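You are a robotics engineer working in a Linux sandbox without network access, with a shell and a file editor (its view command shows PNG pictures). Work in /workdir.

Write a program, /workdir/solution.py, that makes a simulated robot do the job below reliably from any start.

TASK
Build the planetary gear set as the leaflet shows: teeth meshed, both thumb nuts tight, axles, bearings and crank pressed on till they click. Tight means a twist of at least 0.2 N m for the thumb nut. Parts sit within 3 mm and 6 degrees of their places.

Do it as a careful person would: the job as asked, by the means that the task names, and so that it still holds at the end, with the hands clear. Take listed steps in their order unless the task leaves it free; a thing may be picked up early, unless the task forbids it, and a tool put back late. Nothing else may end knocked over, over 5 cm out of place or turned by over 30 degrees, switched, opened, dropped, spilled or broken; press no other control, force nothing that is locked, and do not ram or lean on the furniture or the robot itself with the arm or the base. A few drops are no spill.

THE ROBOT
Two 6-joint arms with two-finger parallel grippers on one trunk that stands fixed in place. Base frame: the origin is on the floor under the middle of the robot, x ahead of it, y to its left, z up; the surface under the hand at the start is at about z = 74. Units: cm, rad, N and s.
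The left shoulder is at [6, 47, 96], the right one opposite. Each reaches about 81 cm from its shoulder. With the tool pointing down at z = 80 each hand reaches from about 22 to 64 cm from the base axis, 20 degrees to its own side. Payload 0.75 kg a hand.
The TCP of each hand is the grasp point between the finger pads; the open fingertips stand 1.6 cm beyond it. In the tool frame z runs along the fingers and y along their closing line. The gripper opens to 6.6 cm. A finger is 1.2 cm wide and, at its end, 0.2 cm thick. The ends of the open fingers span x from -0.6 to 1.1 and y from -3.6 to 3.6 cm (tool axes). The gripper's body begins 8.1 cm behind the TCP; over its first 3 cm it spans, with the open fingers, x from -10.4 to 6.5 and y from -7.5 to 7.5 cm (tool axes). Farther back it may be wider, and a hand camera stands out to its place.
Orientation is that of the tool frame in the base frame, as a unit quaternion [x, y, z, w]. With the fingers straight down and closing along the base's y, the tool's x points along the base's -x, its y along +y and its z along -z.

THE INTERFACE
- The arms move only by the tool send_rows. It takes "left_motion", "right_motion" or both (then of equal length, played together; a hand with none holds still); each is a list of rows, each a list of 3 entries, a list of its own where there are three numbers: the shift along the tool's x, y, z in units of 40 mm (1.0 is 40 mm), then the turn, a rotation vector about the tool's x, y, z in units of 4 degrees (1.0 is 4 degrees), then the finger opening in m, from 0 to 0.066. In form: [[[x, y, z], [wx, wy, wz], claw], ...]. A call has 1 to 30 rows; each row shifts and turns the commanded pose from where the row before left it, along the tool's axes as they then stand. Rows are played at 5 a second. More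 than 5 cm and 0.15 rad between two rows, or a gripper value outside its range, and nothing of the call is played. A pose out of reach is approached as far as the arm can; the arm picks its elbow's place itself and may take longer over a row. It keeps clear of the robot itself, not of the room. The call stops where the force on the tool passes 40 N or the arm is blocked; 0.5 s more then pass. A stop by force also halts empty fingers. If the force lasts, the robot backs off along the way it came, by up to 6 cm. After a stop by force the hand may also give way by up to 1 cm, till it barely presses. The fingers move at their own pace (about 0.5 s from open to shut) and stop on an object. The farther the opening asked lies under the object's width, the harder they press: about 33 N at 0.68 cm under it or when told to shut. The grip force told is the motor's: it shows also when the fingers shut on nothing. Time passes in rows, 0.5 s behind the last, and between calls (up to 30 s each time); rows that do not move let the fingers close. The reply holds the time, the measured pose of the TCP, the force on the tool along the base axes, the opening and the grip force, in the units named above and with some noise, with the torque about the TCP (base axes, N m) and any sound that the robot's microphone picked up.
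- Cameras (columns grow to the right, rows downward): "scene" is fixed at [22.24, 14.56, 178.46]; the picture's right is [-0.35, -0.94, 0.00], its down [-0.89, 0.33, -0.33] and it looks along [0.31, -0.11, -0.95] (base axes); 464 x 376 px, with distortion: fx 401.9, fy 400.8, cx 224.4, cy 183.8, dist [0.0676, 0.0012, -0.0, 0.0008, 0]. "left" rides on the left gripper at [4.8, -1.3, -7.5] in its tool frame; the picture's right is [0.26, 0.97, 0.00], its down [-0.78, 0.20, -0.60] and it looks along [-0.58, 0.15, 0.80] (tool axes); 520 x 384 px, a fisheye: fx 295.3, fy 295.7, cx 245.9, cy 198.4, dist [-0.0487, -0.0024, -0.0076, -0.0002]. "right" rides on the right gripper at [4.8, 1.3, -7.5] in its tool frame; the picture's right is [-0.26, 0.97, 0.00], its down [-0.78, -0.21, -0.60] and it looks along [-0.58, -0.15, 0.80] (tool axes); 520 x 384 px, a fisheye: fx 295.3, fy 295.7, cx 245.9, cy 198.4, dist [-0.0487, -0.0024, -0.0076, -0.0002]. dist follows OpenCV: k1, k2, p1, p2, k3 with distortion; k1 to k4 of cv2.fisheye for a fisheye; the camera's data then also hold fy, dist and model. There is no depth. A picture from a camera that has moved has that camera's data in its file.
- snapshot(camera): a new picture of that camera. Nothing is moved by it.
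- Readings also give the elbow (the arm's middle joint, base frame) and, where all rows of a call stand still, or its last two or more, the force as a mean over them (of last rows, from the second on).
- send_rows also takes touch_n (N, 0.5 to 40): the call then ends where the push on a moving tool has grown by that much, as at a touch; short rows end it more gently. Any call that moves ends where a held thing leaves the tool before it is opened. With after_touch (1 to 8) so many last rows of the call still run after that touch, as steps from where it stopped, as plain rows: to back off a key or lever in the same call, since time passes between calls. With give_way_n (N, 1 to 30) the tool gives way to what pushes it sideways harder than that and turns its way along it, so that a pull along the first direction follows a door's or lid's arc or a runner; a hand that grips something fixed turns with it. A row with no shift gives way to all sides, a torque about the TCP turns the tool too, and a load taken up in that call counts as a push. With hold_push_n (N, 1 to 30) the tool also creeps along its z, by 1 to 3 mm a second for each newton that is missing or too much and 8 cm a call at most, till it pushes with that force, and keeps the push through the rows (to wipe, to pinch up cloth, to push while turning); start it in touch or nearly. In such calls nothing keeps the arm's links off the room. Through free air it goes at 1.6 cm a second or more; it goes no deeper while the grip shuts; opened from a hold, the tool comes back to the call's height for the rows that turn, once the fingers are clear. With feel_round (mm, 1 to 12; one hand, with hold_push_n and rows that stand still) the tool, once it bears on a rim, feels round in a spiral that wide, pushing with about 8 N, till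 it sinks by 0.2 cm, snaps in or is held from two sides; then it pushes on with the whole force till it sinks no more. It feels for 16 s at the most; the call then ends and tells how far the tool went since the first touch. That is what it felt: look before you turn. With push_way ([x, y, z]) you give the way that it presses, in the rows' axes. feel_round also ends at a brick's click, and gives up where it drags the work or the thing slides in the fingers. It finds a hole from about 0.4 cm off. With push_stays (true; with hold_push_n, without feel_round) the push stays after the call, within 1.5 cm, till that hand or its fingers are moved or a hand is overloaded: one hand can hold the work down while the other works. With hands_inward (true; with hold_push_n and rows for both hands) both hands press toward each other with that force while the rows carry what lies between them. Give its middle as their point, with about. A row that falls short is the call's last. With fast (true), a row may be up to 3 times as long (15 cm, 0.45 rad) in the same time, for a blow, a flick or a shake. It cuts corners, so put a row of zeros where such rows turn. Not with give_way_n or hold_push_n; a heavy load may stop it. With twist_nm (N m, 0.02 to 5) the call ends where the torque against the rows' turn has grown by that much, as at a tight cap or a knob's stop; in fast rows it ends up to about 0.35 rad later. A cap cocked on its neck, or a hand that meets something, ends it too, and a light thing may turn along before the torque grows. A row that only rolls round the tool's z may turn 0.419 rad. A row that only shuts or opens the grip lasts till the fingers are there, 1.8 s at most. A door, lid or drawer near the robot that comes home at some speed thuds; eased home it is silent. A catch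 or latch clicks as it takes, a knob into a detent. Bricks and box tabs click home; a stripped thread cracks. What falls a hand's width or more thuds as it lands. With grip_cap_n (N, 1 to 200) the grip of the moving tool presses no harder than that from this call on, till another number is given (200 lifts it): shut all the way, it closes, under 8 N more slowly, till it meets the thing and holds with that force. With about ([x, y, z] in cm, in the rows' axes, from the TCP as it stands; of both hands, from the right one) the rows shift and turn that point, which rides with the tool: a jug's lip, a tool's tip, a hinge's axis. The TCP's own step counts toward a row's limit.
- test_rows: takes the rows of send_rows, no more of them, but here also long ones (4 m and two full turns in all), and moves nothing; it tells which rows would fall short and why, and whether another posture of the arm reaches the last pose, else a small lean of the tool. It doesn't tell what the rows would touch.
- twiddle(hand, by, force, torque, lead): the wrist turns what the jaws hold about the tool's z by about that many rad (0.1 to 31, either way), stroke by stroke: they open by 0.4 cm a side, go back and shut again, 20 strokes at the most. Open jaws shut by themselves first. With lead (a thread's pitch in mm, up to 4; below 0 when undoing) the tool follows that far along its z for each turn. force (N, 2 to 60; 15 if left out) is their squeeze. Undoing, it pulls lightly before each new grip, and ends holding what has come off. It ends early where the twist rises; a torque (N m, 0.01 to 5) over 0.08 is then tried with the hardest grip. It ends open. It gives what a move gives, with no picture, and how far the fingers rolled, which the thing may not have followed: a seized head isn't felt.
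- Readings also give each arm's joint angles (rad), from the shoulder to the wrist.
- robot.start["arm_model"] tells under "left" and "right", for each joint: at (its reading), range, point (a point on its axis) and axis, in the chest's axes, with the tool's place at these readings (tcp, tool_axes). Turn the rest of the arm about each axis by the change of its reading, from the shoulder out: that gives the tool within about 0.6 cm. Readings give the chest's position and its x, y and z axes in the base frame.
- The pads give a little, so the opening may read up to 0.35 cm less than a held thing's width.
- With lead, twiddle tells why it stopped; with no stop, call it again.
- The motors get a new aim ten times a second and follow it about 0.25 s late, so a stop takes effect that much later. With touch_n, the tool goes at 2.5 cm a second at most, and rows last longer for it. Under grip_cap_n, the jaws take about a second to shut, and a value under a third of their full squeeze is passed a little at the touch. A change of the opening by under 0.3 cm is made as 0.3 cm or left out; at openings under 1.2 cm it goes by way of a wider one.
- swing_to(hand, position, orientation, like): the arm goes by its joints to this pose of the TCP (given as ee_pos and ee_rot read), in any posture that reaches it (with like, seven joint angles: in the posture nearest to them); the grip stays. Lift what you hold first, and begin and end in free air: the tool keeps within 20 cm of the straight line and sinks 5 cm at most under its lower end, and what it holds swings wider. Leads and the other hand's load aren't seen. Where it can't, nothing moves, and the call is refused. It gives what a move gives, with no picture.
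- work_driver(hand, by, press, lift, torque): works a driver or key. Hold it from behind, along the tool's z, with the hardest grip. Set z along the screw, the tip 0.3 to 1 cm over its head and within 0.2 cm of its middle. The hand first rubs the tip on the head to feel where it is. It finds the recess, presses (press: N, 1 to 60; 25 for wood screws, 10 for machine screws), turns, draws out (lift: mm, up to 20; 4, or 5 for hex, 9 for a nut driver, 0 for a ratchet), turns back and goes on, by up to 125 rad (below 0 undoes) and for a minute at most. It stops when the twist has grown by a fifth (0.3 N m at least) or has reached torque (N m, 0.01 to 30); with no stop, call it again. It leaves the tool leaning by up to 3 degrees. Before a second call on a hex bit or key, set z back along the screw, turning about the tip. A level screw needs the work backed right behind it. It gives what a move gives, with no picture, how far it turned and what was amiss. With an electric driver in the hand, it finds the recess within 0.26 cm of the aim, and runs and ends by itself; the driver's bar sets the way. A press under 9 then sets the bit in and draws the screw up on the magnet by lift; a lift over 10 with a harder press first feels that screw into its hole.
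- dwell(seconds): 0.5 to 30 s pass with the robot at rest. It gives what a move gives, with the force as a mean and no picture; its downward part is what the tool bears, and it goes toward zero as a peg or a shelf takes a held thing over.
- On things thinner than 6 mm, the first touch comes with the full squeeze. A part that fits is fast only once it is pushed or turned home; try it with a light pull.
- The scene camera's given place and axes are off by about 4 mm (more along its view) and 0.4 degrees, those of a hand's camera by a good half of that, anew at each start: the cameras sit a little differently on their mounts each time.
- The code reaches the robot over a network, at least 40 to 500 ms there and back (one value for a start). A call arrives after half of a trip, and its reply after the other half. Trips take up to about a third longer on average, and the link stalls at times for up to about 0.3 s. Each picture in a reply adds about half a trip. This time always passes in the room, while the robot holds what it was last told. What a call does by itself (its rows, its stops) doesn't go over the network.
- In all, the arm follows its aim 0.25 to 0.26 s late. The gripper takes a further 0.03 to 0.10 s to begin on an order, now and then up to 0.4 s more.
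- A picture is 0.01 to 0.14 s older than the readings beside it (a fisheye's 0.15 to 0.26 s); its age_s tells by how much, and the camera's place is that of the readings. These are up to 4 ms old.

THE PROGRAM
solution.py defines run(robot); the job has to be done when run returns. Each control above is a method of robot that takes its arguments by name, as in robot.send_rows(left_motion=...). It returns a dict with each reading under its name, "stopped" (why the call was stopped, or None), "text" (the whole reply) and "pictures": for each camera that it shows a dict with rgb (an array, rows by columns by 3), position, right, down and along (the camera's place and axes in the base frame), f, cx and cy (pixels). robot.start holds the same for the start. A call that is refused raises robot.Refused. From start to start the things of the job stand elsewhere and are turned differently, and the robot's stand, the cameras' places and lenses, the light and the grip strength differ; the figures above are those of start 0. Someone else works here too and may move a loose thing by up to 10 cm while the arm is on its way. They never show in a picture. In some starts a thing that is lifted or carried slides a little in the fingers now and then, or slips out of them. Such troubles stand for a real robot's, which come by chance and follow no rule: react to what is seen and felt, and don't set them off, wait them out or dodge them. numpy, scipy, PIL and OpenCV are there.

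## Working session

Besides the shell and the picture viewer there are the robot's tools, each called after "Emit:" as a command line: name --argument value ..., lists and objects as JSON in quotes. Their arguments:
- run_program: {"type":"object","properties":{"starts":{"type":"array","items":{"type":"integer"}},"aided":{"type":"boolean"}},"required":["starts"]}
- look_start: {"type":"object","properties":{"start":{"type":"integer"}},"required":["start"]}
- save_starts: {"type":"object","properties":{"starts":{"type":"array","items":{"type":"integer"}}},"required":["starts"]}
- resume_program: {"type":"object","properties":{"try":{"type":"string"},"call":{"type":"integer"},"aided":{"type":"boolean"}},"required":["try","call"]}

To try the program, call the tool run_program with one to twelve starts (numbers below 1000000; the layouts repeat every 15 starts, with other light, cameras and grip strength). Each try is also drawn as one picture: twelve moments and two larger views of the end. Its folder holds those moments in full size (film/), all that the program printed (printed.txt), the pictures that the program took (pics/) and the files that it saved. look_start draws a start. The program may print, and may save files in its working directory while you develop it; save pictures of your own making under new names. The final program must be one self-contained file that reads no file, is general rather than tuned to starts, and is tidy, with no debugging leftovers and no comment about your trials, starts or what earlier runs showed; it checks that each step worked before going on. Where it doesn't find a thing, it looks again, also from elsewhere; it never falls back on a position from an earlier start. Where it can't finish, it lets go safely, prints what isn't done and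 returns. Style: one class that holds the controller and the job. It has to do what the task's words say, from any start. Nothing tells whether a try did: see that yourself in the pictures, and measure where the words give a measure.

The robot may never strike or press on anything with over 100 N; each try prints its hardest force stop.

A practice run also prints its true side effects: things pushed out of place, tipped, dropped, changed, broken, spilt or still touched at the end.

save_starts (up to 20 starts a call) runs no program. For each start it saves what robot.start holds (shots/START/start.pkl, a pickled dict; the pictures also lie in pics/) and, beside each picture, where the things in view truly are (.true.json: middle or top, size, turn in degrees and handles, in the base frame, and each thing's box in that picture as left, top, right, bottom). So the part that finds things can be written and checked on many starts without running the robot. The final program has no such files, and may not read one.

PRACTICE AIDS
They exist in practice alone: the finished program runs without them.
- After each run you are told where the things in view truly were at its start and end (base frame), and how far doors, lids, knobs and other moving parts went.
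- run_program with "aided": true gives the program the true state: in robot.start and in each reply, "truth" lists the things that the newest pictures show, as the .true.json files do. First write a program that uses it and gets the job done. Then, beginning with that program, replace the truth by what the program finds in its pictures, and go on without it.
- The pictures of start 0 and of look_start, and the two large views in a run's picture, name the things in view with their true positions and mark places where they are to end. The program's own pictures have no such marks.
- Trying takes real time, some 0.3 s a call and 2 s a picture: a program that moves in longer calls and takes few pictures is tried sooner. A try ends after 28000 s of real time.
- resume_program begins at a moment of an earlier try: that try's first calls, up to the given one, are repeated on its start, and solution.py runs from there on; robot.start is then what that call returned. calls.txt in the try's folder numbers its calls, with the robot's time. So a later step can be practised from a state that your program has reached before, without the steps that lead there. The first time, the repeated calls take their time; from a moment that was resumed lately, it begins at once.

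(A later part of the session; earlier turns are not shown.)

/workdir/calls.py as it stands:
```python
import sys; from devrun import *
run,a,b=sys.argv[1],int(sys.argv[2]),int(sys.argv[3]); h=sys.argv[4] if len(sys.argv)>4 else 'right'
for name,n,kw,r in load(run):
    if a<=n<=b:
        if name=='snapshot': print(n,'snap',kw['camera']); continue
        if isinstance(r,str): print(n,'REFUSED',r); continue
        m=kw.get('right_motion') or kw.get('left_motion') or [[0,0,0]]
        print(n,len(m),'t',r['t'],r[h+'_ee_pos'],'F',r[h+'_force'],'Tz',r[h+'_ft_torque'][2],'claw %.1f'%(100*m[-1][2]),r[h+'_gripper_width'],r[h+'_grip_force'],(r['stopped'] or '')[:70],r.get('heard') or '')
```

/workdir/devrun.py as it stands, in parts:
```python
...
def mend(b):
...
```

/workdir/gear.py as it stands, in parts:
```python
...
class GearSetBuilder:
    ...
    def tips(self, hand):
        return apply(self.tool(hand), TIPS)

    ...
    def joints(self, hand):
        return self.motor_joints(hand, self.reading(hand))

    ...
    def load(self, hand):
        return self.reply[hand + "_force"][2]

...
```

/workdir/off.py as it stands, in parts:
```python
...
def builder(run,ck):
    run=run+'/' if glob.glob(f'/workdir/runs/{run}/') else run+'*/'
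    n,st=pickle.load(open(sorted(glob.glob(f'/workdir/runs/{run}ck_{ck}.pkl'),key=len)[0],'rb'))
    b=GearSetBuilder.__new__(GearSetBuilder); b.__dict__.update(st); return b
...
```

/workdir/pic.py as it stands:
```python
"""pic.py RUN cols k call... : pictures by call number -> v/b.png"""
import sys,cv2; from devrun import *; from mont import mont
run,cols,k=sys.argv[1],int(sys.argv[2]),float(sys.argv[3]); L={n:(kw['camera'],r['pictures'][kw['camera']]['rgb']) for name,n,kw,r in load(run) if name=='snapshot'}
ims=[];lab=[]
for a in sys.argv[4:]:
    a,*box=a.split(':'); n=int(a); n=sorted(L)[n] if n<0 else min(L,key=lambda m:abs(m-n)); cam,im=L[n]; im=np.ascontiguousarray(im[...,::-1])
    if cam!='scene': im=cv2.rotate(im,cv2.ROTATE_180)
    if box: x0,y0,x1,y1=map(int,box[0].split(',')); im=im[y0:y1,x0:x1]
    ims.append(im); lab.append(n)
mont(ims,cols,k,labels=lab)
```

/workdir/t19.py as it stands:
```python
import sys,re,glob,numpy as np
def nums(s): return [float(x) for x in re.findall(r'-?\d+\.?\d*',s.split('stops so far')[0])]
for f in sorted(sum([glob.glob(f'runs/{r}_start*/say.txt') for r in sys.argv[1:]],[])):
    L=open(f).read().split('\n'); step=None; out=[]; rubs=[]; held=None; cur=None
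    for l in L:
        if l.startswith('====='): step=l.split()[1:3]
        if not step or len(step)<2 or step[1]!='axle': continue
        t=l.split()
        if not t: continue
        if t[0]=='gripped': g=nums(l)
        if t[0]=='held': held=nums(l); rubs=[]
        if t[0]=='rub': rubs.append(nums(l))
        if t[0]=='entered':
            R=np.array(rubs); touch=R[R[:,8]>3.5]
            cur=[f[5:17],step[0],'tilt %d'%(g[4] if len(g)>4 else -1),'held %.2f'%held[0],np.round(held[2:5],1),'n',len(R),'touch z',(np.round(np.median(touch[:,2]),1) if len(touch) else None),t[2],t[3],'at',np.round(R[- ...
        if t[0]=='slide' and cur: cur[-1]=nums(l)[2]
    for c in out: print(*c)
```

View /workdir/v/b.png

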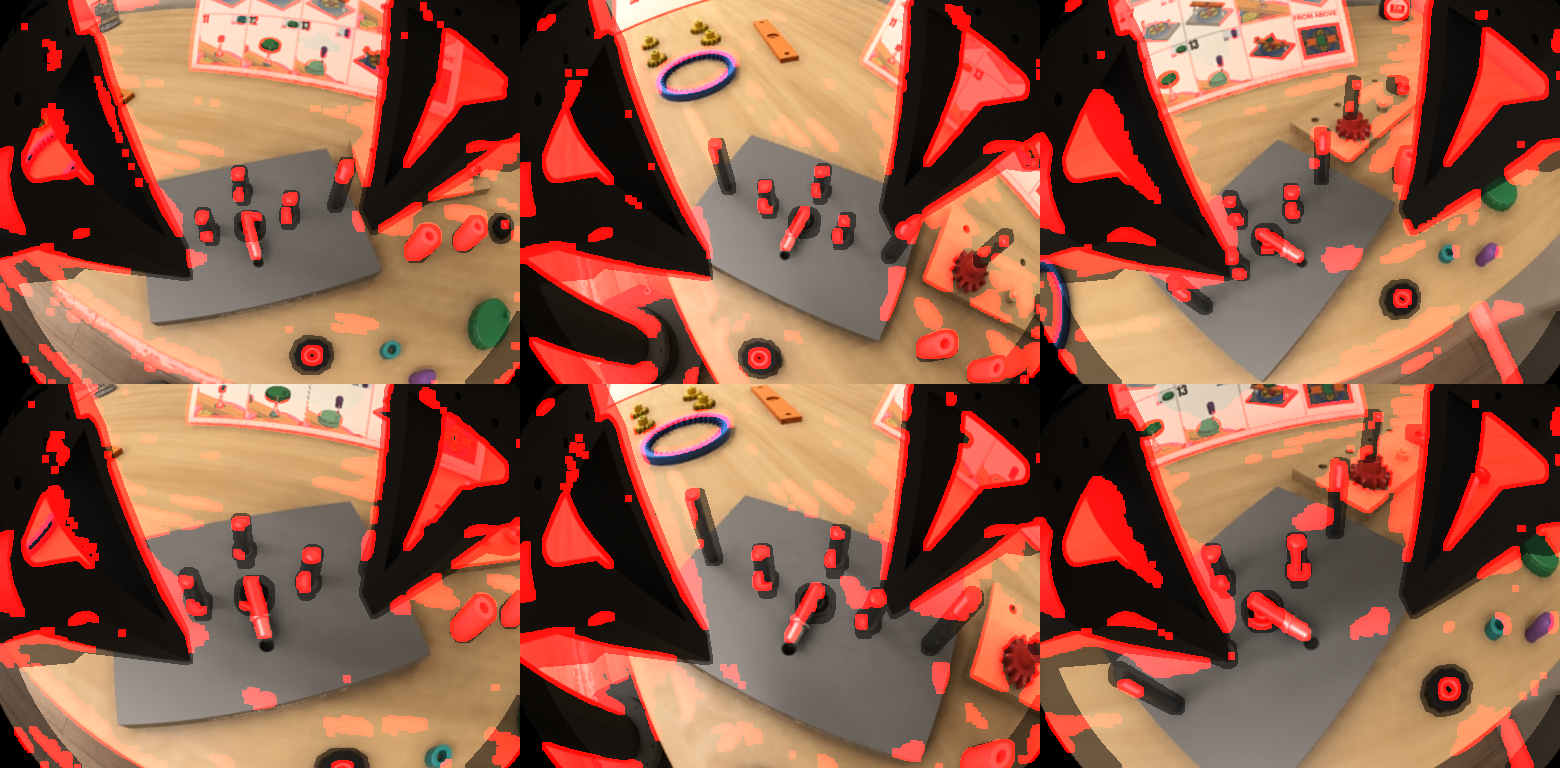

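```bash
cd /workdir && cat > t21.py <<'EOF'
from off import *
import sys
run,ck,a,z=sys.argv[1],sys.argv[2],int(sys.argv[3]),int(sys.argv[4])
b=builder(run,ck); b.trace=lambda *a:None; mend(b)
last=None
for name,n,kw,r in load(run):
    if a<=n<=z and name!='snapshot':
        b.reply=r; q=b.joints('right')
        print(n,len(kw['right_motion']),np.round(q,2) if last is None else np.round(1000*(q-last),0),r['right_force'],b.tips('right').round(2)); last=q
EOF
python3 t21.py 045_start109 3 379 392; python3 t21.py 045_start109 3 405 418; sed -n 1,40p src/a_head.py | grep -n -i "FINE\|DEAD\|STIFF\|TIPS\|BEARING_ON\|TAKING\|LEAVING"; grep -n "FINE_JOINTS =\|DEAD_BAND =\|STIFFNESS =\|^TIPS\|BEARING_ON =\|TAKING.* =" src/a_head.py
```

```text
379 1 [ 0.46  0.56  1.75  0.58  0.58 -1.35] [-1.1, -0.7, 0.5] [ 48.26 -19.52  79.17]
381 4 [ -1.  11.   3.  11. -26. -26.] [-0.1, 0.3, 0.7] [ 48.58 -19.61  78.65]
382 4 [ 1.  7.  1. -4. 12. 17.] [-1.3, 0.3, 0.7] [ 48.15 -19.67  78.2 ]
383 4 [  1.   9.  -0.  -1. -25.  -9.] [-1.1, -0.3, 0.8] [ 48.54 -19.76  77.84]
384 4 [ 1.  1.  0.  4.  0. -5.] [-1.1, -2.1, 2.2] [ 48.48 -19.68  77.8 ]
385 4 [ 1.  1. -0.  3. -2. -2.] [0.0, -1.7, 8.3] [ 48.51 -19.63  77.79]
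386 4 [-2.  1. -3. -1. 11. -7.] [0.6, -1.0, 3.6] [ 48.41 -19.65  77.78]
387 4 [-2.  1. -2.  1.  7. 18.] [-0.6, -0.5, 6.0] [ 48.36 -19.69  77.79]
388 4 [ 4.  0. -0. -8. -9.  8.] [-1.8, -2.5, 10.1] [ 48.44 -19.61  77.77]
389 4 [ -2.  -0.   1.  10.   4. -29.] [0.9, 0.7, 6.4] [ 48.39 -19.58  77.81]
390 4 [ 0. -0. -0. -5.  2. 20.] [0.7, -0.9, 8.0] [ 48.35 -19.61  77.8 ]
391 4 [ 0.  1. -1.  3. -2. -1.] [-1.9, -2.5, 10.1] [ 48.42 -19.57  77.8 ]
392 4 [ -2.   0.   1.   8.   1. -17.] [0.8, 0.1, 5.9] [ 48.41 -19.57  77.8 ]
405 1 [ 0.45  0.56  1.74  0.59  0.57 -1.37] [3.9, 1.6, -1.3] [ 48.51 -19.56  79.1 ]
407 4 [ -0.  11.   4.   8. -11. -13.] [-0.5, -0.6, 1.0] [ 48.46 -19.66  78.5 ]
408 4 [ 2.  3.  3.  2. -7. -3.] [0.1, 1.1, 1.0] [ 48.42 -19.66  78.28]
409 4 [ 1.  2.  0. -4. -1. 10.] [0.1, 0.3, 1.6] [ 48.35 -19.67  78.14]
410 4 [  0.   4.   0.   5.  -9. -18.] [0.8, -0.2, 1.4] [ 48.48 -19.67  78.  ]
411 4 [ 3.  0.  2. -5.  8. 24.] [-0.5, -1.5, 1.2] [ 48.14 -19.63  77.88]
412 4 [  3.   3.  -1.  -9. -20.  -7.] [0.0, -0.1, 1.5] [ 48.48 -19.64  77.77]
413 4 [ -1.   1.  -1.  11.  11. -16.] [-0.5, -0.7, 1.5] [ 48.28 -19.51  77.78]
414 4 [ 1.  1.  0. -2. -5. 22.] [-3.4, 0.0, 3.5] [ 48.35 -19.53  77.75]
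415 4 [ -8.   1.  -0.  10.  -5. -35.] [0.8, 0.1, 1.3] [ 48.69 -19.77  77.77]
416 4 [  0.   0.  -3. -12.   8.  19.] [1.4, -1.0, 3.8] [ 48.6  -19.81  77.76]
417 4 [ 1.  1. -1.  1.  1. 13.] [1.9, -0.4, 5.5] [ 48.57 -19.76  77.75]
418 4 [-0. -1.  2.  2.  0. -9.] [0.5, 0.5, 4.1] [ 48.51 -19.77  77.73]
24:DEAD_BAND = np.array([2.3, 14.0, 7.5, 3.5, 4.0, 4.0]) * 1e-3
25:# The joints' stiffness (N m per rad), and those that make fine moves: waist, shoulder, wrist and roll.
26:STIFFNESS = np.array([370.0, 370.0, 370.0, 130.0, 130.0, 130.0])
27:FINE_JOINTS = [0, 1, 4, 5]
29:TIPS = np.array([0.3, 0.0, 1.7])
32:# The fingertips travel at this height, above all that stands on the table.
37:TAKING, LEAVING = 1.8, 1.0
39:BEARING_ON = 6.5
24:DEAD_BAND = np.array([2.3, 14.0, 7.5, 3.5, 4.0, 4.0]) * 1e-3
26:STIFFNESS = np.array([370.0, 370.0, 370.0, 130.0, 130.0, 130.0])
27:FINE_JOINTS = [0, 1, 4, 5]
29:TIPS = np.array([0.3, 0.0, 1.7])
37:TAKING, LEAVING = 1.8, 1.0
39:BEARING_ON = 6.5
```

```bash
cd /workdir && sed -i 's/^        if t\[0\]==.gripped.: g=nums(l)/        if t[0]=="gripped": g=nums(l)/; s/R=np.array(rubs); touch=R\[R\[:,8\]>3.5\]/R=np.array(rubs); touch=R[R[:,8]>3.5]; held=held or [0]*5/' t19.py && python3 t19.py 042 043 2>&1 | tail -5; grep -h -A1 -m2 "entered axle" runs/043_start30/say.txt
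```

```text
Traceback (most recent call last):
  File "/workdir/t19.py", line 15, in <module>
    cur=[f[5:17],step[0],'tilt %d'%(g[4] if len(g)>4 else -1),'held %.2f'%held[0],np.round(held[2:5],1),'n',len(R),'touch z',(np.round(np.median(touch[:,2]),1) if len(touch) else None),t[2],t[3],'at',np.round(R[-1,:2],1),'rest',None]; out.append(cur)
                                                                                                                                                                                              ~^^^
IndexError: list index out of range
    entered axle True 4.93 
    slide [-0.6 -0.2  0.4] [-0.4 -0.6  2.8] 
--
    entered axle True 4.77 
    slide [0.4 0.5 1.2] [0.3 0.5 1.5] 
```

```bash
cd /workdir && cat drops.py | head -60; cat ed.py; for s in 105 106 110 113 115; do echo == $s; grep -n "MISHAP\|STOPPED\|^=====" runs/045_start$s/say.txt | grep -B1 "MISHAP\|STOPPED" | cut -c1-130; done
```

```text
"""events of the drop data: (run, i, builder, part, views, truth)"""
from off import *
NAME={v:k for k,v in KIND.items()}
_c={}
def events(kinds=None,runs=('039_start1/','039_start11','039_start14')):
    for run in runs:
        L=None
        for i in range(14):
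            try: b=builder(run.rstrip('/')+'/../'+run.rstrip('/')+'/',f'drop{i}') if 0 else None
            except Exception: pass
            f=f'/workdir/runs/{run.rstrip("/")}/ck_drop{i}.pkl'
            if not os.path.exists(f): continue
            n,st=pickle.load(open(f,'rb')); b=GearSetBuilder.__new__(GearSetBuilder); b.__dict__.update(st)
            part=b.parts[b.event[0]]
            if kinds and part.kind not in kinds: continue
            if L is None:
                L=[]; g=open(f'/workdir/runs/{run.rstrip("/")}/log.pkl','rb'); last=None
                while True:
                    try: name,n,kw,r=pickle.load(g)
                    except EOFError: break
                    if name=='snapshot': L.append((n,kw['camera'],r,last))
                    elif isinstance(r,dict) and 'left_ee_pos' in r: last=r
            views=[]
            for n,cam,r,last in L:
                if n in b.event[1]:
                    b.reply=last; p=r['pictures'][cam]
                    reading=camera_pose(p)@inverse(b.given_mount[cam]); tool=b.corrected(cam,reading)
                    v=make_view(p,tool@b.mount[cam]); v.update(reading=reading,tool=tool,rim=v['blind'],wood=b.wood[cam],raw=p['rgb'],cam=cam,n=n,truth=r['truth'])
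                    v['blind']=v['rim']|paint_fingers(v,b.mount[cam],last[cam+'_gripper_width']); views.append(v)
            T={tuple(t['centre']):t for v in views for t in v['truth'] if t['name']==NAME.get(part.kind)}
            same=[p for p in b.parts if p.kind==part.kind and p is not part]
            T=sorted(T.values(),key=lambda t: apart(t['centre'],part.frame[:3,3]))
            yield run.rstrip('/')[4:],i,b,part,views,T
if __name__=='__main__':
    ims=[];lab=[]
    for run,i,b,part,views,T in events(sys.argv[1:]):
        print(run,i,part.kind,b.event[2],part.frame[:3,3],[(t['centre'],t['yaw'],t['tilt']) for t in T[:1]])
        at=np.array(T[0]['centre']) if T else np.r_[part.frame[:2,3],75]
        for v in views[:2]:
            ims.append(overlay(v,[(SHAPES[part.kind],part.frame)],size=60,k=1.6,at=at,dots=False)); lab.append(f'{run[5:]}-{i}')
    mont(ims,8,1,labels=lab)
def sub(f,a,b,n=1):
    f='/workdir/src/'+{'a':'a_head','b':'b_shapes','c':'c_vision','d':'d_control','e':'e_hand','f':'f_site','g':'g_job','h':'h_top'}[f]+'.py'
    s=open(f).read(); assert s.count(a)>=1,(f,a); assert n!=1 or s.count(a)==1,('many',a); open(f,'w').write(s.replace(a,b))
def fn(f,name,new):
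    """replace a whole def (function or method) by new text"""
    import re
    f='/workdir/src/'+{'a':'a_head','b':'b_shapes','c':'c_vision','d':'d_control','e':'e_hand','f':'f_site','g':'g_job','h':'h_top'}[f]+'.py'
    s=open(f).read(); m=re.search(r'^( *)def '+name+r'\(',s,re.M); ind=m.group(1); L=s[m.start():].split('\n'); k=1
    while k<len(L) and (not L[k].strip() or L[k].startswith(ind+' ')): k+=1
    while not L[k-1].strip(): k-=1
    open(f,'w').write(s[:m.start()]+new.strip('\n')+'\n'+'\n'.join(L[k:]))
== 105
181:===== 0 bearing 130 161
250:    STOPPED stopped in row 3 (right hand): the force on the tool passed its limit at 42 N (the readings are from after the sto
256:    MISHAP the bearing isn't home stops so far: 1, the hardest at 42 N
311:    STOPPED stopped in row 5 (right hand): the force on the tool passed its limit at 40 N (the readings are from after the sto
317:    MISHAP the bearing isn't home stops so far: 2, the hardest at 42 N
--
467:===== 6 planet 595 734
476:    MISHAP the planet isn't where it was stops so far: 2, the hardest at 42 N
--
750:===== 15 nut 1145 1633
780:    STOPPED stopped in row 10 (right hand): the torque grew by the amount asked; the commanded pose is now the measured one st
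794:===== 16 nut 1244 1956
823:    STOPPED stopped in row 10 (right hand): the torque grew by the amount asked; the commanded pose is now the measured one st
== 106
238:===== 1 axle 215 276
262:    STOPPED stopped in row 3 (right hand): the force on the tool passed its limit at 40 N (the readings are from after the sto
--
334:===== 5 ring 385 526
352:    MISHAP the ring isn't home stops so far: 1, the hardest at 40 N
--
634:===== 15 nut 952 1528
664:    STOPPED stopped in row 16 (right hand): the torque grew by the amount asked; the commanded pose is now the measured one st
676:===== 16 nut 1053 1921
706:    STOPPED stopped in row 9 (right hand): the torque grew by the amount asked; the commanded pose is now the measured one sto
714:    MISHAP the plate isn't where it was stops so far: 1, the hardest at 40 N
== 110
342:===== 5 ring 431 507
360:    MISHAP the ring isn't home 
--
669:===== 15 nut 1041 1369
701:    STOPPED stopped in row 15 (right hand): the torque grew by the amount asked; the commanded pose is now the measured one st
711:===== 16 nut 1140 1697
742:    STOPPED stopped in row 9 (right hand): the torque grew by the amount asked; the commanded pose is now the measured one sto
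--
771:===== 18 crank 1271 2031
775:    MISHAP the crank isn't where it was 
== 113
151:===== -1  67 93
160:    MISHAP the sleeve isn't where it was 
--
639:===== 15 nut 1015 1372
676:    STOPPED stopped in row 16 (right hand): the torque grew by the amount asked; the commanded pose is now the measured one st
685:    MISHAP the plate isn't where it was 
690:===== 16 nut 1121 1777
697:    MISHAP the plate isn't where it was 
747:    STOPPED stopped in row 10 (right hand): the torque grew by the amount asked; the commanded pose is now the measured one st
760:    MISHAP the plate isn't where it was 
== 115
308:===== 4 axle 334 394
388:    MISHAP the axle doesn't go onto its seat 
391:    MISHAP the axle isn't where it was 
400:    MISHAP the axle isn't where it was 
--
718:===== 15 nut 1170 1592
749:    STOPPED stopped in row 16 (right hand): the torque grew by the amount asked; the commanded pose is now the measured one st
759:===== 16 nut 1262 1910
788:    STOPPED stopped in row 12 (right hand): the torque grew by the amount asked; the commanded pose is now the measured one st
--
820:===== 18 crank 1397 2250
824:    MISHAP the crank isn't where it was 
```

```bash
cd /workdir && sed -n 181,335p runs/045_start105/say.txt | cut -c1-110 | sed 's/stops so far.*//' | awk '!/rub/ || NR%2==0'; sed -n 386,425p runs/045_start115/say.txt | cut -c1-130
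```

```text
===== 0 bearing 130 161
    fetch bearing 7.15 
    spot bearing 0.98 55 [ 0.8  0.1 -1.1] [0.1 0.1 0. ] 
    spot bearing 0.93 52 [ 0.5 -0.3 -0.5] [ 0.1 -0.  -0. ] 
    gripped bearing [-2.1  0.2  1.7] 2.09 12.0 
    spot plate 0.91 83 [-0.1  0.8  0.2] [0.1 0.1 0.1] [0.1 0.1 0.2] 
    held bearing 0.74 37 [-1.4 -0.2 -0. ] [-0.4 -1.6 -0. ] 0.74 37 [-1.4 -0.2 -0. ] [-0.4 -1.6 -0. ] 
    rub [-0.7  0.9  5.3] [ 0.9 -0.5 -0. ] [-0.5 -0.1  0.5] 
    rub [-0.7  0.  -0.2] [ 0.8 -0.7  0. ] [-0.2 -0.1  0.6] 
    entered bearing True 1.06 
    spot plate 0.87 90 [-0.2 -0.6  0.3] [ 0.   0.1 -0. ] [0.1 0.1 0.2] 
    rub [4.3 0.2 5.7] [ 0.4 -0.4  0.5] [0.9 0.9 2.1] 
    rub [ 0.1 -0.2  0.1] [-0.1  0.6 -0.2] [-1.5 -0.2  3.4] 
    rub [-2.1  0.  -0.4] [-0.5  1.2  0.3] [-4.  -2.6  5.5] 
    rub [-0.8  0.1 -0.2] [-0.4  0.9 -0.5] [-2.1 -2.8  5.2] 
    rub [-1.3 -0.1 -0.2] [-0.5  1.1 -0.1] [-1.3 -0.5  4.7] 
    rub [1.1 0.2 0.1] [-0.2  0.6 -0.6] [1.1 0.5 5.4] 
    rub [-2.2  0.3 -1. ] [-0.7  1.2  0.1] [-4.  -2.1 10.2] 
    rub [ 2.9  0.4 -0.3] [ 0.2  0.1 -0.6] [-2.7 -0.9  8.7] 
    rub [-0.4  0.4  0.1] [-0.3  0.8  0.3] [-2.1 -0.4  4.7] 
    rub [-1.1  0.3 -0.3] [-0.3  1.   0.4] [-3.7 -1.9  6.7] 
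    press 8 76.49 [ 1.1  1.  12.4] 1 
    press 14 76.46 [-0.2 -1.2 15.5] 1 
    press 20 76.28 [-2.5 -2.2 18.7] 1 
    press 26 76.08 [-1.9 -1.2 21.7] 1 
    press 32 75.79 [ 0.5  0.3 28.4] 1 
    press 38 75.78 [ 0.  -1.1 33.8] 1 
    pressed [-8.2 -6.1 -0.9] 1.41 
    spot plate 0.87 90 [0.1 0.  0.1] [-0.   0.1 -0. ] [0.1 0.1 0.2] 
    rub [ 1.5 -0.1  3.1] [ 0.  -0.3  0.5] [-2.6 -1.   0.9] 
    rub [1.2 0.  0.6] [-0.2 -0.4 -0.2] [-2.8 -2.6  3. ] 
    rub [-0.6 -0.   0.1] [-0.6  0.3  0. ] [-3.3 -2.1  4.3] 
    rub [-1.7 -0.  -0.4] [-0.8  0.6 -0.3] [-1.4 -2.   3.5] 
    rub [-1.4  0.2 -0.2] [-0.7  0.6  0.2] [-1.9 -1.7  5. ] 
    rub [1.2 0.3 0.1] [-0.3 -0.  -0.5] [ 0.5 -0.4  4.5] 
    rub [-2.7 -0.1 -0.4] [-0.7  0.7 -0.2] [-1.   0.4  1.5] 
    rub [ 1.3 -0.4 -0.1] [-0.2 -0.1  0.4] [-2.1  0.1 11.2] 
    rub [1.1 0.1 0.1] [-0.2 -0.1 -0.4] [ 0.5 -0.2  6.2] 
    rub [-2.5  0.1 -0.9] [-0.9  0.8  0. ] [-5.3 -4.8  8.6] 
    rub [ 1.1  0.1 -0.1] [-0.2  0.  -0.1] [-3.9 -2.4 10.5] 
    press 8 76.5 [-2.4 -1.  10.4] 1 
    press 14 76.47 [-0.2  0.2 15.1] 1 
    press 20 76.38 [-2.8 -1.7 18.9] 1 
    press 26 76.36 [-0.7 -0.4 24.4] 1 
    press 32 76.34 [-1.1 -1.  27.1] 1 
    press 38 76.3 [ 1.8  1.3 33.6] 1 
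    press 44 76.28 [ 1.5  0.6 38.4] 1 
    STOPPED stopped in row 3 (right hand): the force on the tool passed its limit at 42 N (the readings are fr
    press 50 76.35 [-1.1 -1.4  9.2] 1 
    pressed [-2.4 -2.   5. ] 1.37 
    spot plate 0.81 239 [-0.1 -0.1  0.1] [-0.1  0.1 -0.1] [0.1 0.1 0.3] 
    spot bearing 0.79 44 [0.2 0.1 6.5] [ 0.  -0.1  0. ] 
    OFF bearing [-0.2  0.2  6.5] 
    MISHAP the bearing isn't home 
    spot plate 0.86 91 [-0.   0.4  0.1] [0.  0.1 0.1] [0.1 0.1 0.2] 
    rub [-1.6  0.5  0.3] [-0.   0.3 -0.1] [ 0.  -1.   1.2] 
    rub [1.3 0.4 0.1] [ 0.2 -0.   0.3] [-2.7 -0.7  4.3] 
    rub [ 1.8  0.7 -0.3] [ 0.3 -0.1 -0.1] [ 0.2  0.  10. ] 
    rub [-2.  -0.3 -0.1] [-0.1  0.7 -0.2] [-0.5  1.9  4.1] 
    rub [ 1.  -0.2  0.1] [ 0.3  0.  -0.1] [-0.6  0.5  7.2] 
    rub [-0.9 -0.5 -0.8] [-0.1  0.4 -0.3] [-6.4 -2.3 16.7] 
    rub [ 1.  -0.1 -0.1] [ 0.3  0.  -0.4] [-0.2  0.8  8. ] 
    rub [ 2.  -0.3 -0.1] [ 0.2 -0.2 -0. ] [-2.  -1.9 12.4] 
    rub [-0.3 -0.1 -0.1] [-0.   0.3 -0.1] [-1.9 -2.1  6.5] 
    rub [-2.6 -0.3 -0.9] [-0.3  0.8  0.5] [-3.9 -2.2 10.8] 
    press 8 76.47 [-2.6 -2.  11.6] 1 
    press 14 76.46 [ 0.7 -1.  17.5] 1 
    press 20 76.31 [-3.1 -1.8 19.9] 1 
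    press 26 76.29 [-1.3 -0.4 23.2] 1 
    press 32 76.22 [-0.3 -1.  27.9] 1 
    press 38 76.18 [ 0.6 -0.2 35.1] 1 
    pressed [-4.8 -3.3  3.6] 1.41 
    spot plate 0.88 91 [ 0.  -0.2  0.4] [-0.   0.1 -0. ] [0.1 0.1 0.2] 
    rub [-0.5 -0.5  1.1] [ 0.  -0.3  0.7] [0.6 0.  0.9] 
    rub [-1.  -0.3 -0.5] [-0.2 -0.1  0.2] [-2.7 -3.   6.5] 
    rub [-1.2 -0.1 -0.4] [-0.2 -0.1 -0.2] [-3.1 -2.5  5.2] 
    rub [ 1.2 -0.  -0.2] [ 0.2 -0.6  0.2] [ 0.1 -0.5  5.7] 
    rub [ 1.1 -0.1 -0.3] [ 0.1 -0.4  0. ] [-1.4 -1.6 10.3] 
    rub [ 1.2  0.  -0.3] [ 0.  -0.4  0.3] [ 1.4 -0.6 11.6] 
    rub [ 0.2 -0.2 -0.8] [-0.1 -0.3  0.3] [-0.2  0.  10.6] 
    rub [ 1.2  0.2 -0.3] [ 0.1 -0.4 -0.4] [-1.7 -1.7  9.4] 
    rub [-3.4 -0.1 -1.1] [-0.4  0.5  0.5] [-2.5 -1.9  4.9] 
    rub [-2.5  0.1 -1.9] [-0.3  0.2 -0.3] [-6.1 -4.  15.6] 
    press 8 76.33 [ 1.6  0.  14.6] 1 
    press 14 76.32 [ 2.   0.7 17.9] 1 
    press 20 76.31 [ 1.6  0.6 21.4] 1 
    press 26 76.29 [ 0.1  0.3 26.4] 1 
    press 32 76.29 [-2.1 -1.7 29.3] 1 
    press 38 76.27 [-0.5 -0.4 35.7] 1 
    STOPPED stopped in row 5 (right hand): the force on the tool passed its limit at 40 N (the readings are fr
    press 44 76.34 [-2.9 -1.7  8.3] 1 
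    pressed [-2.8 -2.   4.2] 1.41 
    spot plate 0.79 231 [ 0.1 -0.  -0.2] [-0.1 -0.  -0.1] [0.1 0.1 0.3] 
    spot bearing 0.84 47 [ 0. -0.  6.] [ 0.  -0.1  0. ] 
    OFF bearing [0. 0. 6.] 
    MISHAP the bearing isn't home 
    spot plate 0.88 90 [-0.1  0.2 -0. ] [0.  0.1 0.1] [0.1 0.1 0.2] 
    rub [-0.7  0.3 -0.6] [ 0.5  0.2 -0.2] [-1.7 -0.3  5.8] 
    rub [-0.1  0.3 -0.5] [ 0.5  0.1 -0.1] [-4.4 -2.5  7.3] 
    rub [-2.  -3.1 -3. ] [0.2 0.5 0.3] [-3.4 -1.   0.4] 
    press 8 76.04 [ 0.4 -0.2  7.6] 1 
    press 14 76.02 [ 2.   1.3 15.2] 1 
    press 20 76.01 [ 1.7  0.7 19.5] 1 
    press 26 75.99 [ 1.8  1.8 24.5] 1 
    press 32 75.88 [ 2.2  2.  29.2] 0 heard: snap | 
    pressed [ 1.3 -3.4  0.4] 1.37 
    spot plate 0.81 239 [ 0.1 -0.4  0.3] [-0.2 -0.  -0.1] [0.1 0.1 0.3] 
    spot bearing 1.0 56 [-0.1 -0.  -0.3] [ 0.1  0.  -0. ] 
    OFF bearing [ 0.  -0.1 -0.3] 
CHECKPOINT 0 322
===== 1 axle 322 391
    rub [ 1.  -1.9 -2.6] [-1.1 -0.5 -0.6] [-3.4 -2.7  7.2] 
    entered axle False 2.62 
    MISHAP the axle doesn't go onto its seat 
    fetch axle 7.98 
    spot axle 0.18 7 [7.9 7.  0.2] [ 0.  0. -0.] 
    MISHAP the axle isn't where it was 
    sought axle [ 43.  -46.5  75. ] 0.5 
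    checked axle 0.67 [ 43.1 -46.2  74.9] [ 6.7  7.3 -1.2] 
    turn up axle -0.07 
    spot axle 0.81 59 [ 0.9  1.  -0.5] [-1.1  1.1  0.3] 
    spot axle 0.68 50 [-0.4 -0.4 -0.3] [ 1.1 -1.1 -0.3] 
    gripped axle [ 2.3 -1.3  0.7] 0.65 96.84 
    turn up axle 4.49 
    spot axle 0.39 29 [-0.2  1.8 -0. ] [-0.6 -0.1 -1.9] 
    MISHAP the axle isn't where it was 
    sought axle [ 42.9 -46.3  75. ] 0.65 
    checked axle 0.66 [ 43.2 -46.3  74.7] [ 4.9 -8.6 -1.3] 
    turn up axle -0.36 
    spot axle 0.95 70 [ 0.2  0.2 -0.5] [ 1.4  1.  -1.3] 
    spot axle 0.59 44 [ 0.3 -0.6 -1.2] [-3.6 -1.9 -0.3] 
    gripped axle [ 2.2  0.1 -0. ] 0.67 92.58 
    turn up axle 4.46 
    spot axle 0.67 43 [ 2.9  2.4 -0.4] [-4.3  2.4  0.6] 
    spot axle 0.53 31 [ 0.5  2.3 -2.2] [ 1.4 -0.8  1.1] 
    gripped axle [-0.   0.8 -0.5] 0.67 48.72 
    fetch axle 7.98 
    spot axle 0.78 31 [ 1.  -1.4 -1.2] [-0.3 -0.4 -0. ] 
    spot axle 0.78 31 [ 0.1 -0.1 -0.1] [ 0.4 -0.1  0. ] 
    gripped axle [-1.2  0.9  1. ] 0.65 0.0 
    spot plate 0.79 136 [-0.5  0.1 -0.2] [ 0.2 -0.3  0.2] [0.1 0.1 0.2] 
    held axle 0.56 18 [ 0.2 -0.5 -0.1] [ 1.6 -0.7  0. ] 0.56 18 [ 0.2 -0.5 -0.1] [ 1.6 -0.7  0. ] 
    rub [ 1.4 -0.3  4.3] [-0.2  0.3 -0.1] [-0.5  0.9  1.2] 
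    rub [-3.8  0.1 -0.6] [-1.   1.3 -0.3] [-2.2 -2.1  2.1] 
    rub [ 1.3  0.5 -2.4] [-0.3  0.3  0.5] [-1.  -1.1  1.4] 
    rub [ 1.3 -0.1 -3.7] [-0.4  0.3 -0.2] [-0.8 -0.8  1.2] 
    entered axle True 3.74 
    slide [-0.   0.1  0.6] [-4.5 -3.6  6.5] 
    press 8 74.6 [-4.5 -3.3 14.8] 1 
    press 14 74.58 [-4.  -3.4 18.3] 1 
    spot plate 0.8 194 [ 0.3 -0.2 -0.3] [ 0.2 -0.2 -0.1] [0.1 0.1 0.2] 
```

```bash
cd /workdir && cat > t22.py <<'EOF'
import sys,re,glob,numpy as np
def nums(s): return [float(x) for x in re.findall(r'-?\d+\.?\d*',s.split('stops so far')[0].split('heard')[0])]
for f in sorted(sum([glob.glob(f'runs/{r}_start*/say.txt') for r in sys.argv[1:]],[])):
    L=open(f).read().split('\n'); step=None; out=''; rubs=[]; pr=[]
    for l in L:
        if l.startswith('====='):
            step=l.split()[1:3]
            if len(step)>1 and step[1]=='bearing': out+='\n'+f[5:17]+' '+step[0]
        if not step or len(step)<2 or step[1]!='bearing': continue
        t=l.split()
        if not t: continue
        if t[0]=='gripped': out+=' tilt %d'%nums(l)[-1]
        if t[0]=='held': h=nums(l); out+=' held %.2f %s'%(h[0],h[2:5])
        if t[0]=='rub': rubs.append(nums(l))
        if t[0]=='entered': out+=' in(%d) %s %s at %s F %s'%(len(rubs),t[2][0],t[3],rubs[-1][:2] if rubs else '',rubs[-1][-1] if rubs else ''); rubs=[]
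        if t[0]=='press': pr.append(nums(l))
        if t[0]=='pressed': out+=' | rub(%d) z %s press %.0f N clicks %d'%(len(rubs),rubs[-1][2] if rubs else '',max(p[4] for p in pr) if pr else 0,pr[-1][5] if pr else -1); rubs=[]; pr=[]
        if t[0]=='MISHAP': out+=' MISHAP'
    print(out,end='')
EOF
python3 t22.py 045 | cut -c1-200; python3 calls.py 045_start105 130 330 | grep snap | tr '\n' ' '
```

```text
045_start105 0 tilt 12 held 0.74 [-1.4, -0.2, -0.0] in(4) T 1.06 at [-0.5, 0.0] F 4.8 | rub(20) z -0.3 press 34 N clicks 1 | rub(21) z -0.1 press 38 N clicks 1 MISHAP | rub(20) z -0.2 press 35 N click
045_start105 14 tilt 12 held 0.81 [-1.6, -0.0, -0.5] in(4) T 3.81 at [-0.7, 0.5] F 0.9 | rub(2) z -2.3 press 21 N clicks 0
045_start106 0 tilt 12 held 0.82 [-0.6, 0.3, -0.1] in(4) T 2.31 at [0.2, -0.3] F 0.6 | rub(4) z -4.3 press 25 N clicks 0
045_start106 14 tilt 16 held 0.80 [-0.8, -0.0, 1.0] in(4) T 3.16 at [0.4, -0.4] F 0.8 | rub(2) z -2.8 press 25 N clicks 0
045_start107 0 tilt 0 held 0.72 [-0.4, -0.1, 0.3] in(4) T 2.59 at [-0.1, -0.1] F 1.6 | rub(3) z -3.7 press 27 N clicks 0
045_start107 14 tilt 0 held 0.67 [-0.7, -0.1, 0.8] in(4) T 3.3 at [0.9, -0.2] F -0.7 | rub(3) z -2.9 press 24 N clicks 0
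045_start108 0 tilt 8 held 0.77 [-1.0, 0.1, -0.6] in(4) T 1.71 at [-0.2, 0.6] F 1.4 | rub(4) z -3.5 press 25 N clicks 0
045_start108 14 tilt 12 held 0.73 [-2.1, 0.2, -0.4] in(5) T 3.19 at [-0.3, -0.3] F 0.7 | rub(3) z -5.1 press 15 N clicks 0
045_start109 0 tilt 12 held 0.83 [-0.8, -0.1, 1.2] in(5) T 3.08 at [0.8, -0.7] F 1.8 | rub(4) z -3.5 press 23 N clicks 0
045_start110 0 tilt 12 held 0.82 [-0.7, 0.2, 0.8] in(5) T 3.32 at [0.0, -0.4] F 1.6 | rub(3) z -3.2 press 29 N clicks 0
045_start110 14 tilt 16 held 0.73 [-1.0, 0.0, 1.1] in(4) T 3.26 at [0.9, -0.3] F 1.2 | rub(3) z -3.6 press 28 N clicks 0
045_start111 0 tilt 4 held 0.84 [-0.3, -0.1, 0.0] in(4) T 3.37 at [-0.9, 0.4] F 0.6 | rub(5) z -3.8 press 15 N clicks 0
045_start111 14 tilt 8 held 0.83 [0.0, 0.1, 0.0] in(3) T 4.0 at [-1.9, 0.8] F 0.4 | rub(2) z -4.5 press 19 N clicks 0
045_start112 0 tilt 8 held 0.77 [-0.1, 0.2, -0.3] in(5) T 3.23 at [-0.0, 0.3] F 1.0 | rub(4) z -4.1 press 19 N clicks 0
045_start112 14 tilt 12 held 0.80 [-0.6, 0.5, -0.2] in(3) T 3.3 at [-1.0, -1.2] F 1.1 | rub(3) z -2.8 press 21 N clicks 0
045_start113 0 tilt 16 held 0.78 [-1.2, 0.4, 0.3] in(4) T 2.86 at [0.2, -0.1] F 0.6 | rub(4) z -3.5 press 23 N clicks 0
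045_start113 14 tilt 16 held 0.75 [-0.8, 0.5, 1.4] in(5) T 5.24 at [-0.7, -0.2] F 0.8 | rub(3) z -2.3 press 24 N clicks 0
045_start114 0 tilt 16 held 0.79 [-0.7, -0.1, 0.7] in(4) T 2.41 at [0.1, 0.4] F 2.9 | rub(4) z -2.4 press 18 N clicks 0
045_start114 14 tilt 20 held 0.82 [-1.6, -0.2, 1.8] in(5) T 4.23 at [0.1, 0.0] F 1.2 | rub(3) z -3.0 press 31 N clicks 0
045_start115 0 tilt 12 held 0.81 [-0.8, 0.0, 0.4] in(5) T 2.72 at [0.9, 0.2] F 4.2 | rub(4) z -2.4 press 29 N clicks 0
045_start115 14 tilt 16 held 0.77 [-0.7, 0.5, 0.5] in(4) T 4.18 at [-0.6, -0.2] F 0.6 | rub(2) z -2.9 press 22 N clicks 0
045_start116 0 tilt 8 held 0.78 [-0.3, -0.3, 2.1] in(5) T 2.49 at [1.8, -0.6] F 3.7 | rub(2) z -3.1 press 15 N clicks 0
045_start116 14 tilt 12 held 0.77 [-1.2, -0.2, 1.1] in(5) T 5.72 at [0.0, -0.1] F 1.4 | rub(3) z -4.4 press 21 N clicks 0
130 snap right 134 snap right 137 snap right 151 snap right 160 snap right 192 snap right 228 snap right 233 snap right 265 snap right 299 snap right 304 snap right 316 6 t 474.0 [48.58, -19.9, 77.49] F [2.2, 2.0, 29.2] Tz -0.03 claw 1.4 1.37 0.0  snap 322 snap right 327 snap right 
```

```bash
cd /workdir && python3 pic.py 045_start105 3 2.2 137:170,150,370,330 151:170,150,370,330 160:170,150,370,330 192:170,150,370,330 228:170,150,370,330 299:170,150,370,330
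```

```text
(no output)
```

View /workdir/v/b.png

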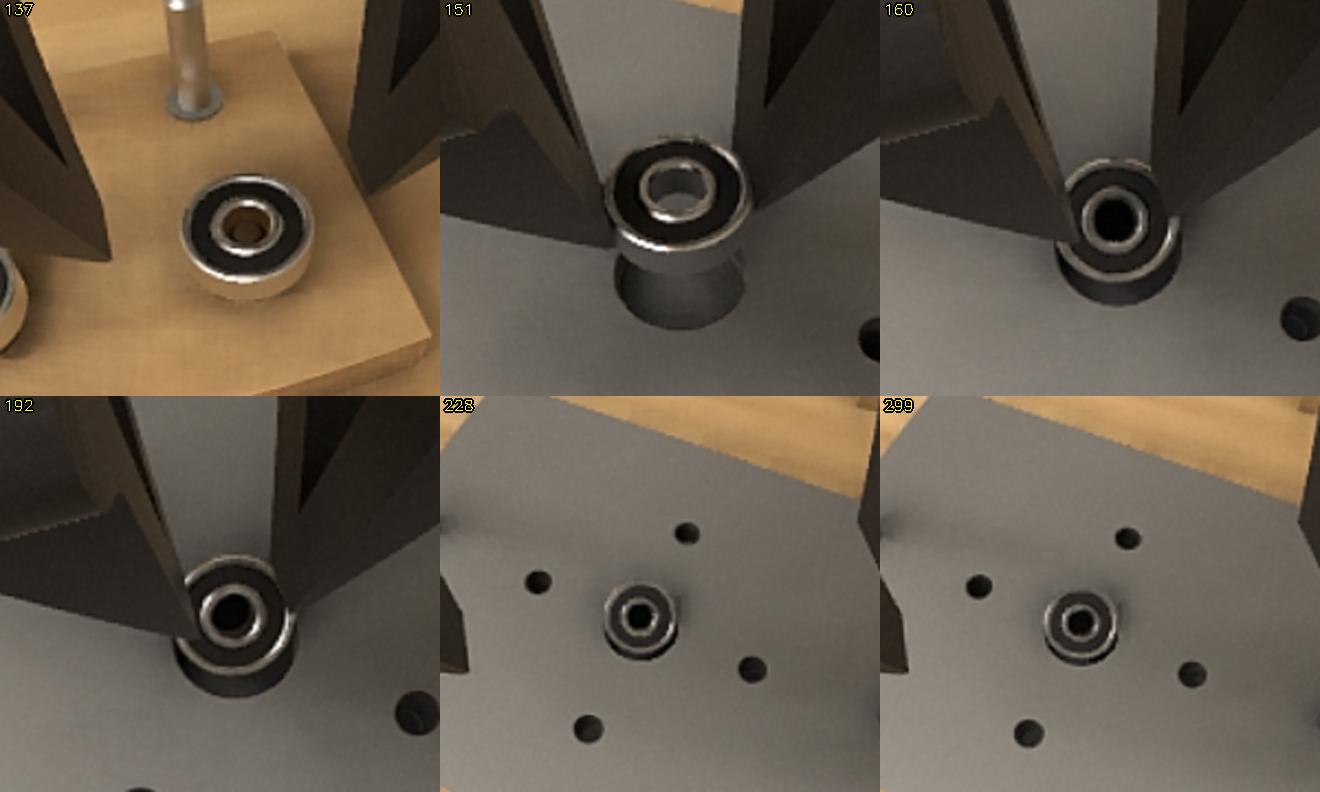

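```bash
cd /workdir && cat > t23.py <<'EOF'
import sys,re,glob,numpy as np,collections
def nums(s): return [float(x) for x in re.findall(r'-?\d+\.?\d*',s.split('stops so far')[0].split('heard')[0])]
D=collections.defaultdict(list); N=collections.defaultdict(list)
for f in sorted(sum([glob.glob(f'runs/{r}_start*/say.txt') for r in sys.argv[1:]],[])):
    L=[l for l in open(f).read().split('\n') if l.split()]; kind=None; n=0
    for l,nx in zip(L,L[1:]):
        t=l.split()
        if t[0]=='held': n=0
        if t[0]=='rub': n+=1
        if t[0]=='entered': kind=t[1]; N[kind].append(str(n)+('' if t[2]=='True' else 'F'))
        if t[0]=='slide' and nx.split()[0]!='slide': D[kind].append(nums(l)[2])
for k,v in D.items(): print(k,len(v),np.percentile(v,[0,10,50,90,100]).round(1),sorted(v)[-4:])
for k,v in N.items(): print(k,[x for x in v if x[-1]=='F' or int(x)>9],len(v))
EOF
python3 t23.py 043 045; echo; python3 t23.py 045 | tail -12
```

```text
axle 96 [-0.5  0.2  0.7  1.7  8.2] [2.2, 2.3, 2.4, 8.2]
planet 105 [-0.9 -0.2  0.8 10.5 13.3] [11.9, 12.5, 12.8, 13.3]
sleeve 44 [-1.6 -0.1  0.9  1.9  3.9] [2.7, 2.9, 3.0, 3.9]
bridge 25 [ 0.4  0.7  2.4  7.6 10.3] [3.9, 10.1, 10.2, 10.3]
bearing 22 [-0.3  0.   1.4  2.9  3.2] [2.7, 2.9, 3.1, 3.2]
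nut 44 [-2.5 -1.4 -0.7  0.5  1.2] [0.7, 0.8, 0.8, 1.2]
collar 22 [-0.9 -0.3  0.6  1.   1.4] [1.0, 1.0, 1.1, 1.4]
crank 22 [-0.4  0.   0.5  0.9  1.8] [0.9, 0.9, 1.2, 1.8]
knob 23 [-1.2 -0.3  0.9  1.4  2.3] [1.3, 1.4, 2.1, 2.3]
bearing ['21F'] 46
axle ['12', '15', '16', '12', '16', '11', '10', '26F', '26F', '26F', '16', '16', '15', '21F', '21F', '21F', '10', '21F', '20F', '17', '16', '21F', '22F', '20F', '11', '10', '22F', '20F', '24F', '11', '14'] 110
planet ['15', '11', '10', '18F', '12', '13', '10', '14', '11', '17', '20F', '15', '19', '16', '16', '15', '11', '12', '18', '10', '11', '11', '10'] 107
sun ['21'] 23
sleeve [] 44
bridge ['11', '10', '20'] 25
nut ['10', '10', '11', '11'] 44
collar [] 22
crank ['10', '14'] 22
knob ['20F', '16', '19', '12', '17', '11', '14'] 24

crank 11 [0.2 0.4 0.6 1.2 1.8] [0.7, 0.9, 1.2, 1.8]
knob 11 [-1.2 -0.3  0.6  0.9  2.3] [0.9, 0.9, 0.9, 2.3]
bearing [] 23
axle ['16', '15', '21F', '21F', '21F', '10', '21F', '20F', '17', '16', '21F', '22F', '20F', '11', '10', '22F', '20F', '24F', '11', '14'] 59
planet ['15', '11', '12', '18', '10', '11', '11', '10'] 45
sun [] 11
sleeve [] 22
bridge ['11', '10', '20'] 11
nut ['11'] 22
collar [] 11
crank ['14'] 11
knob ['17', '11', '14'] 11
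```

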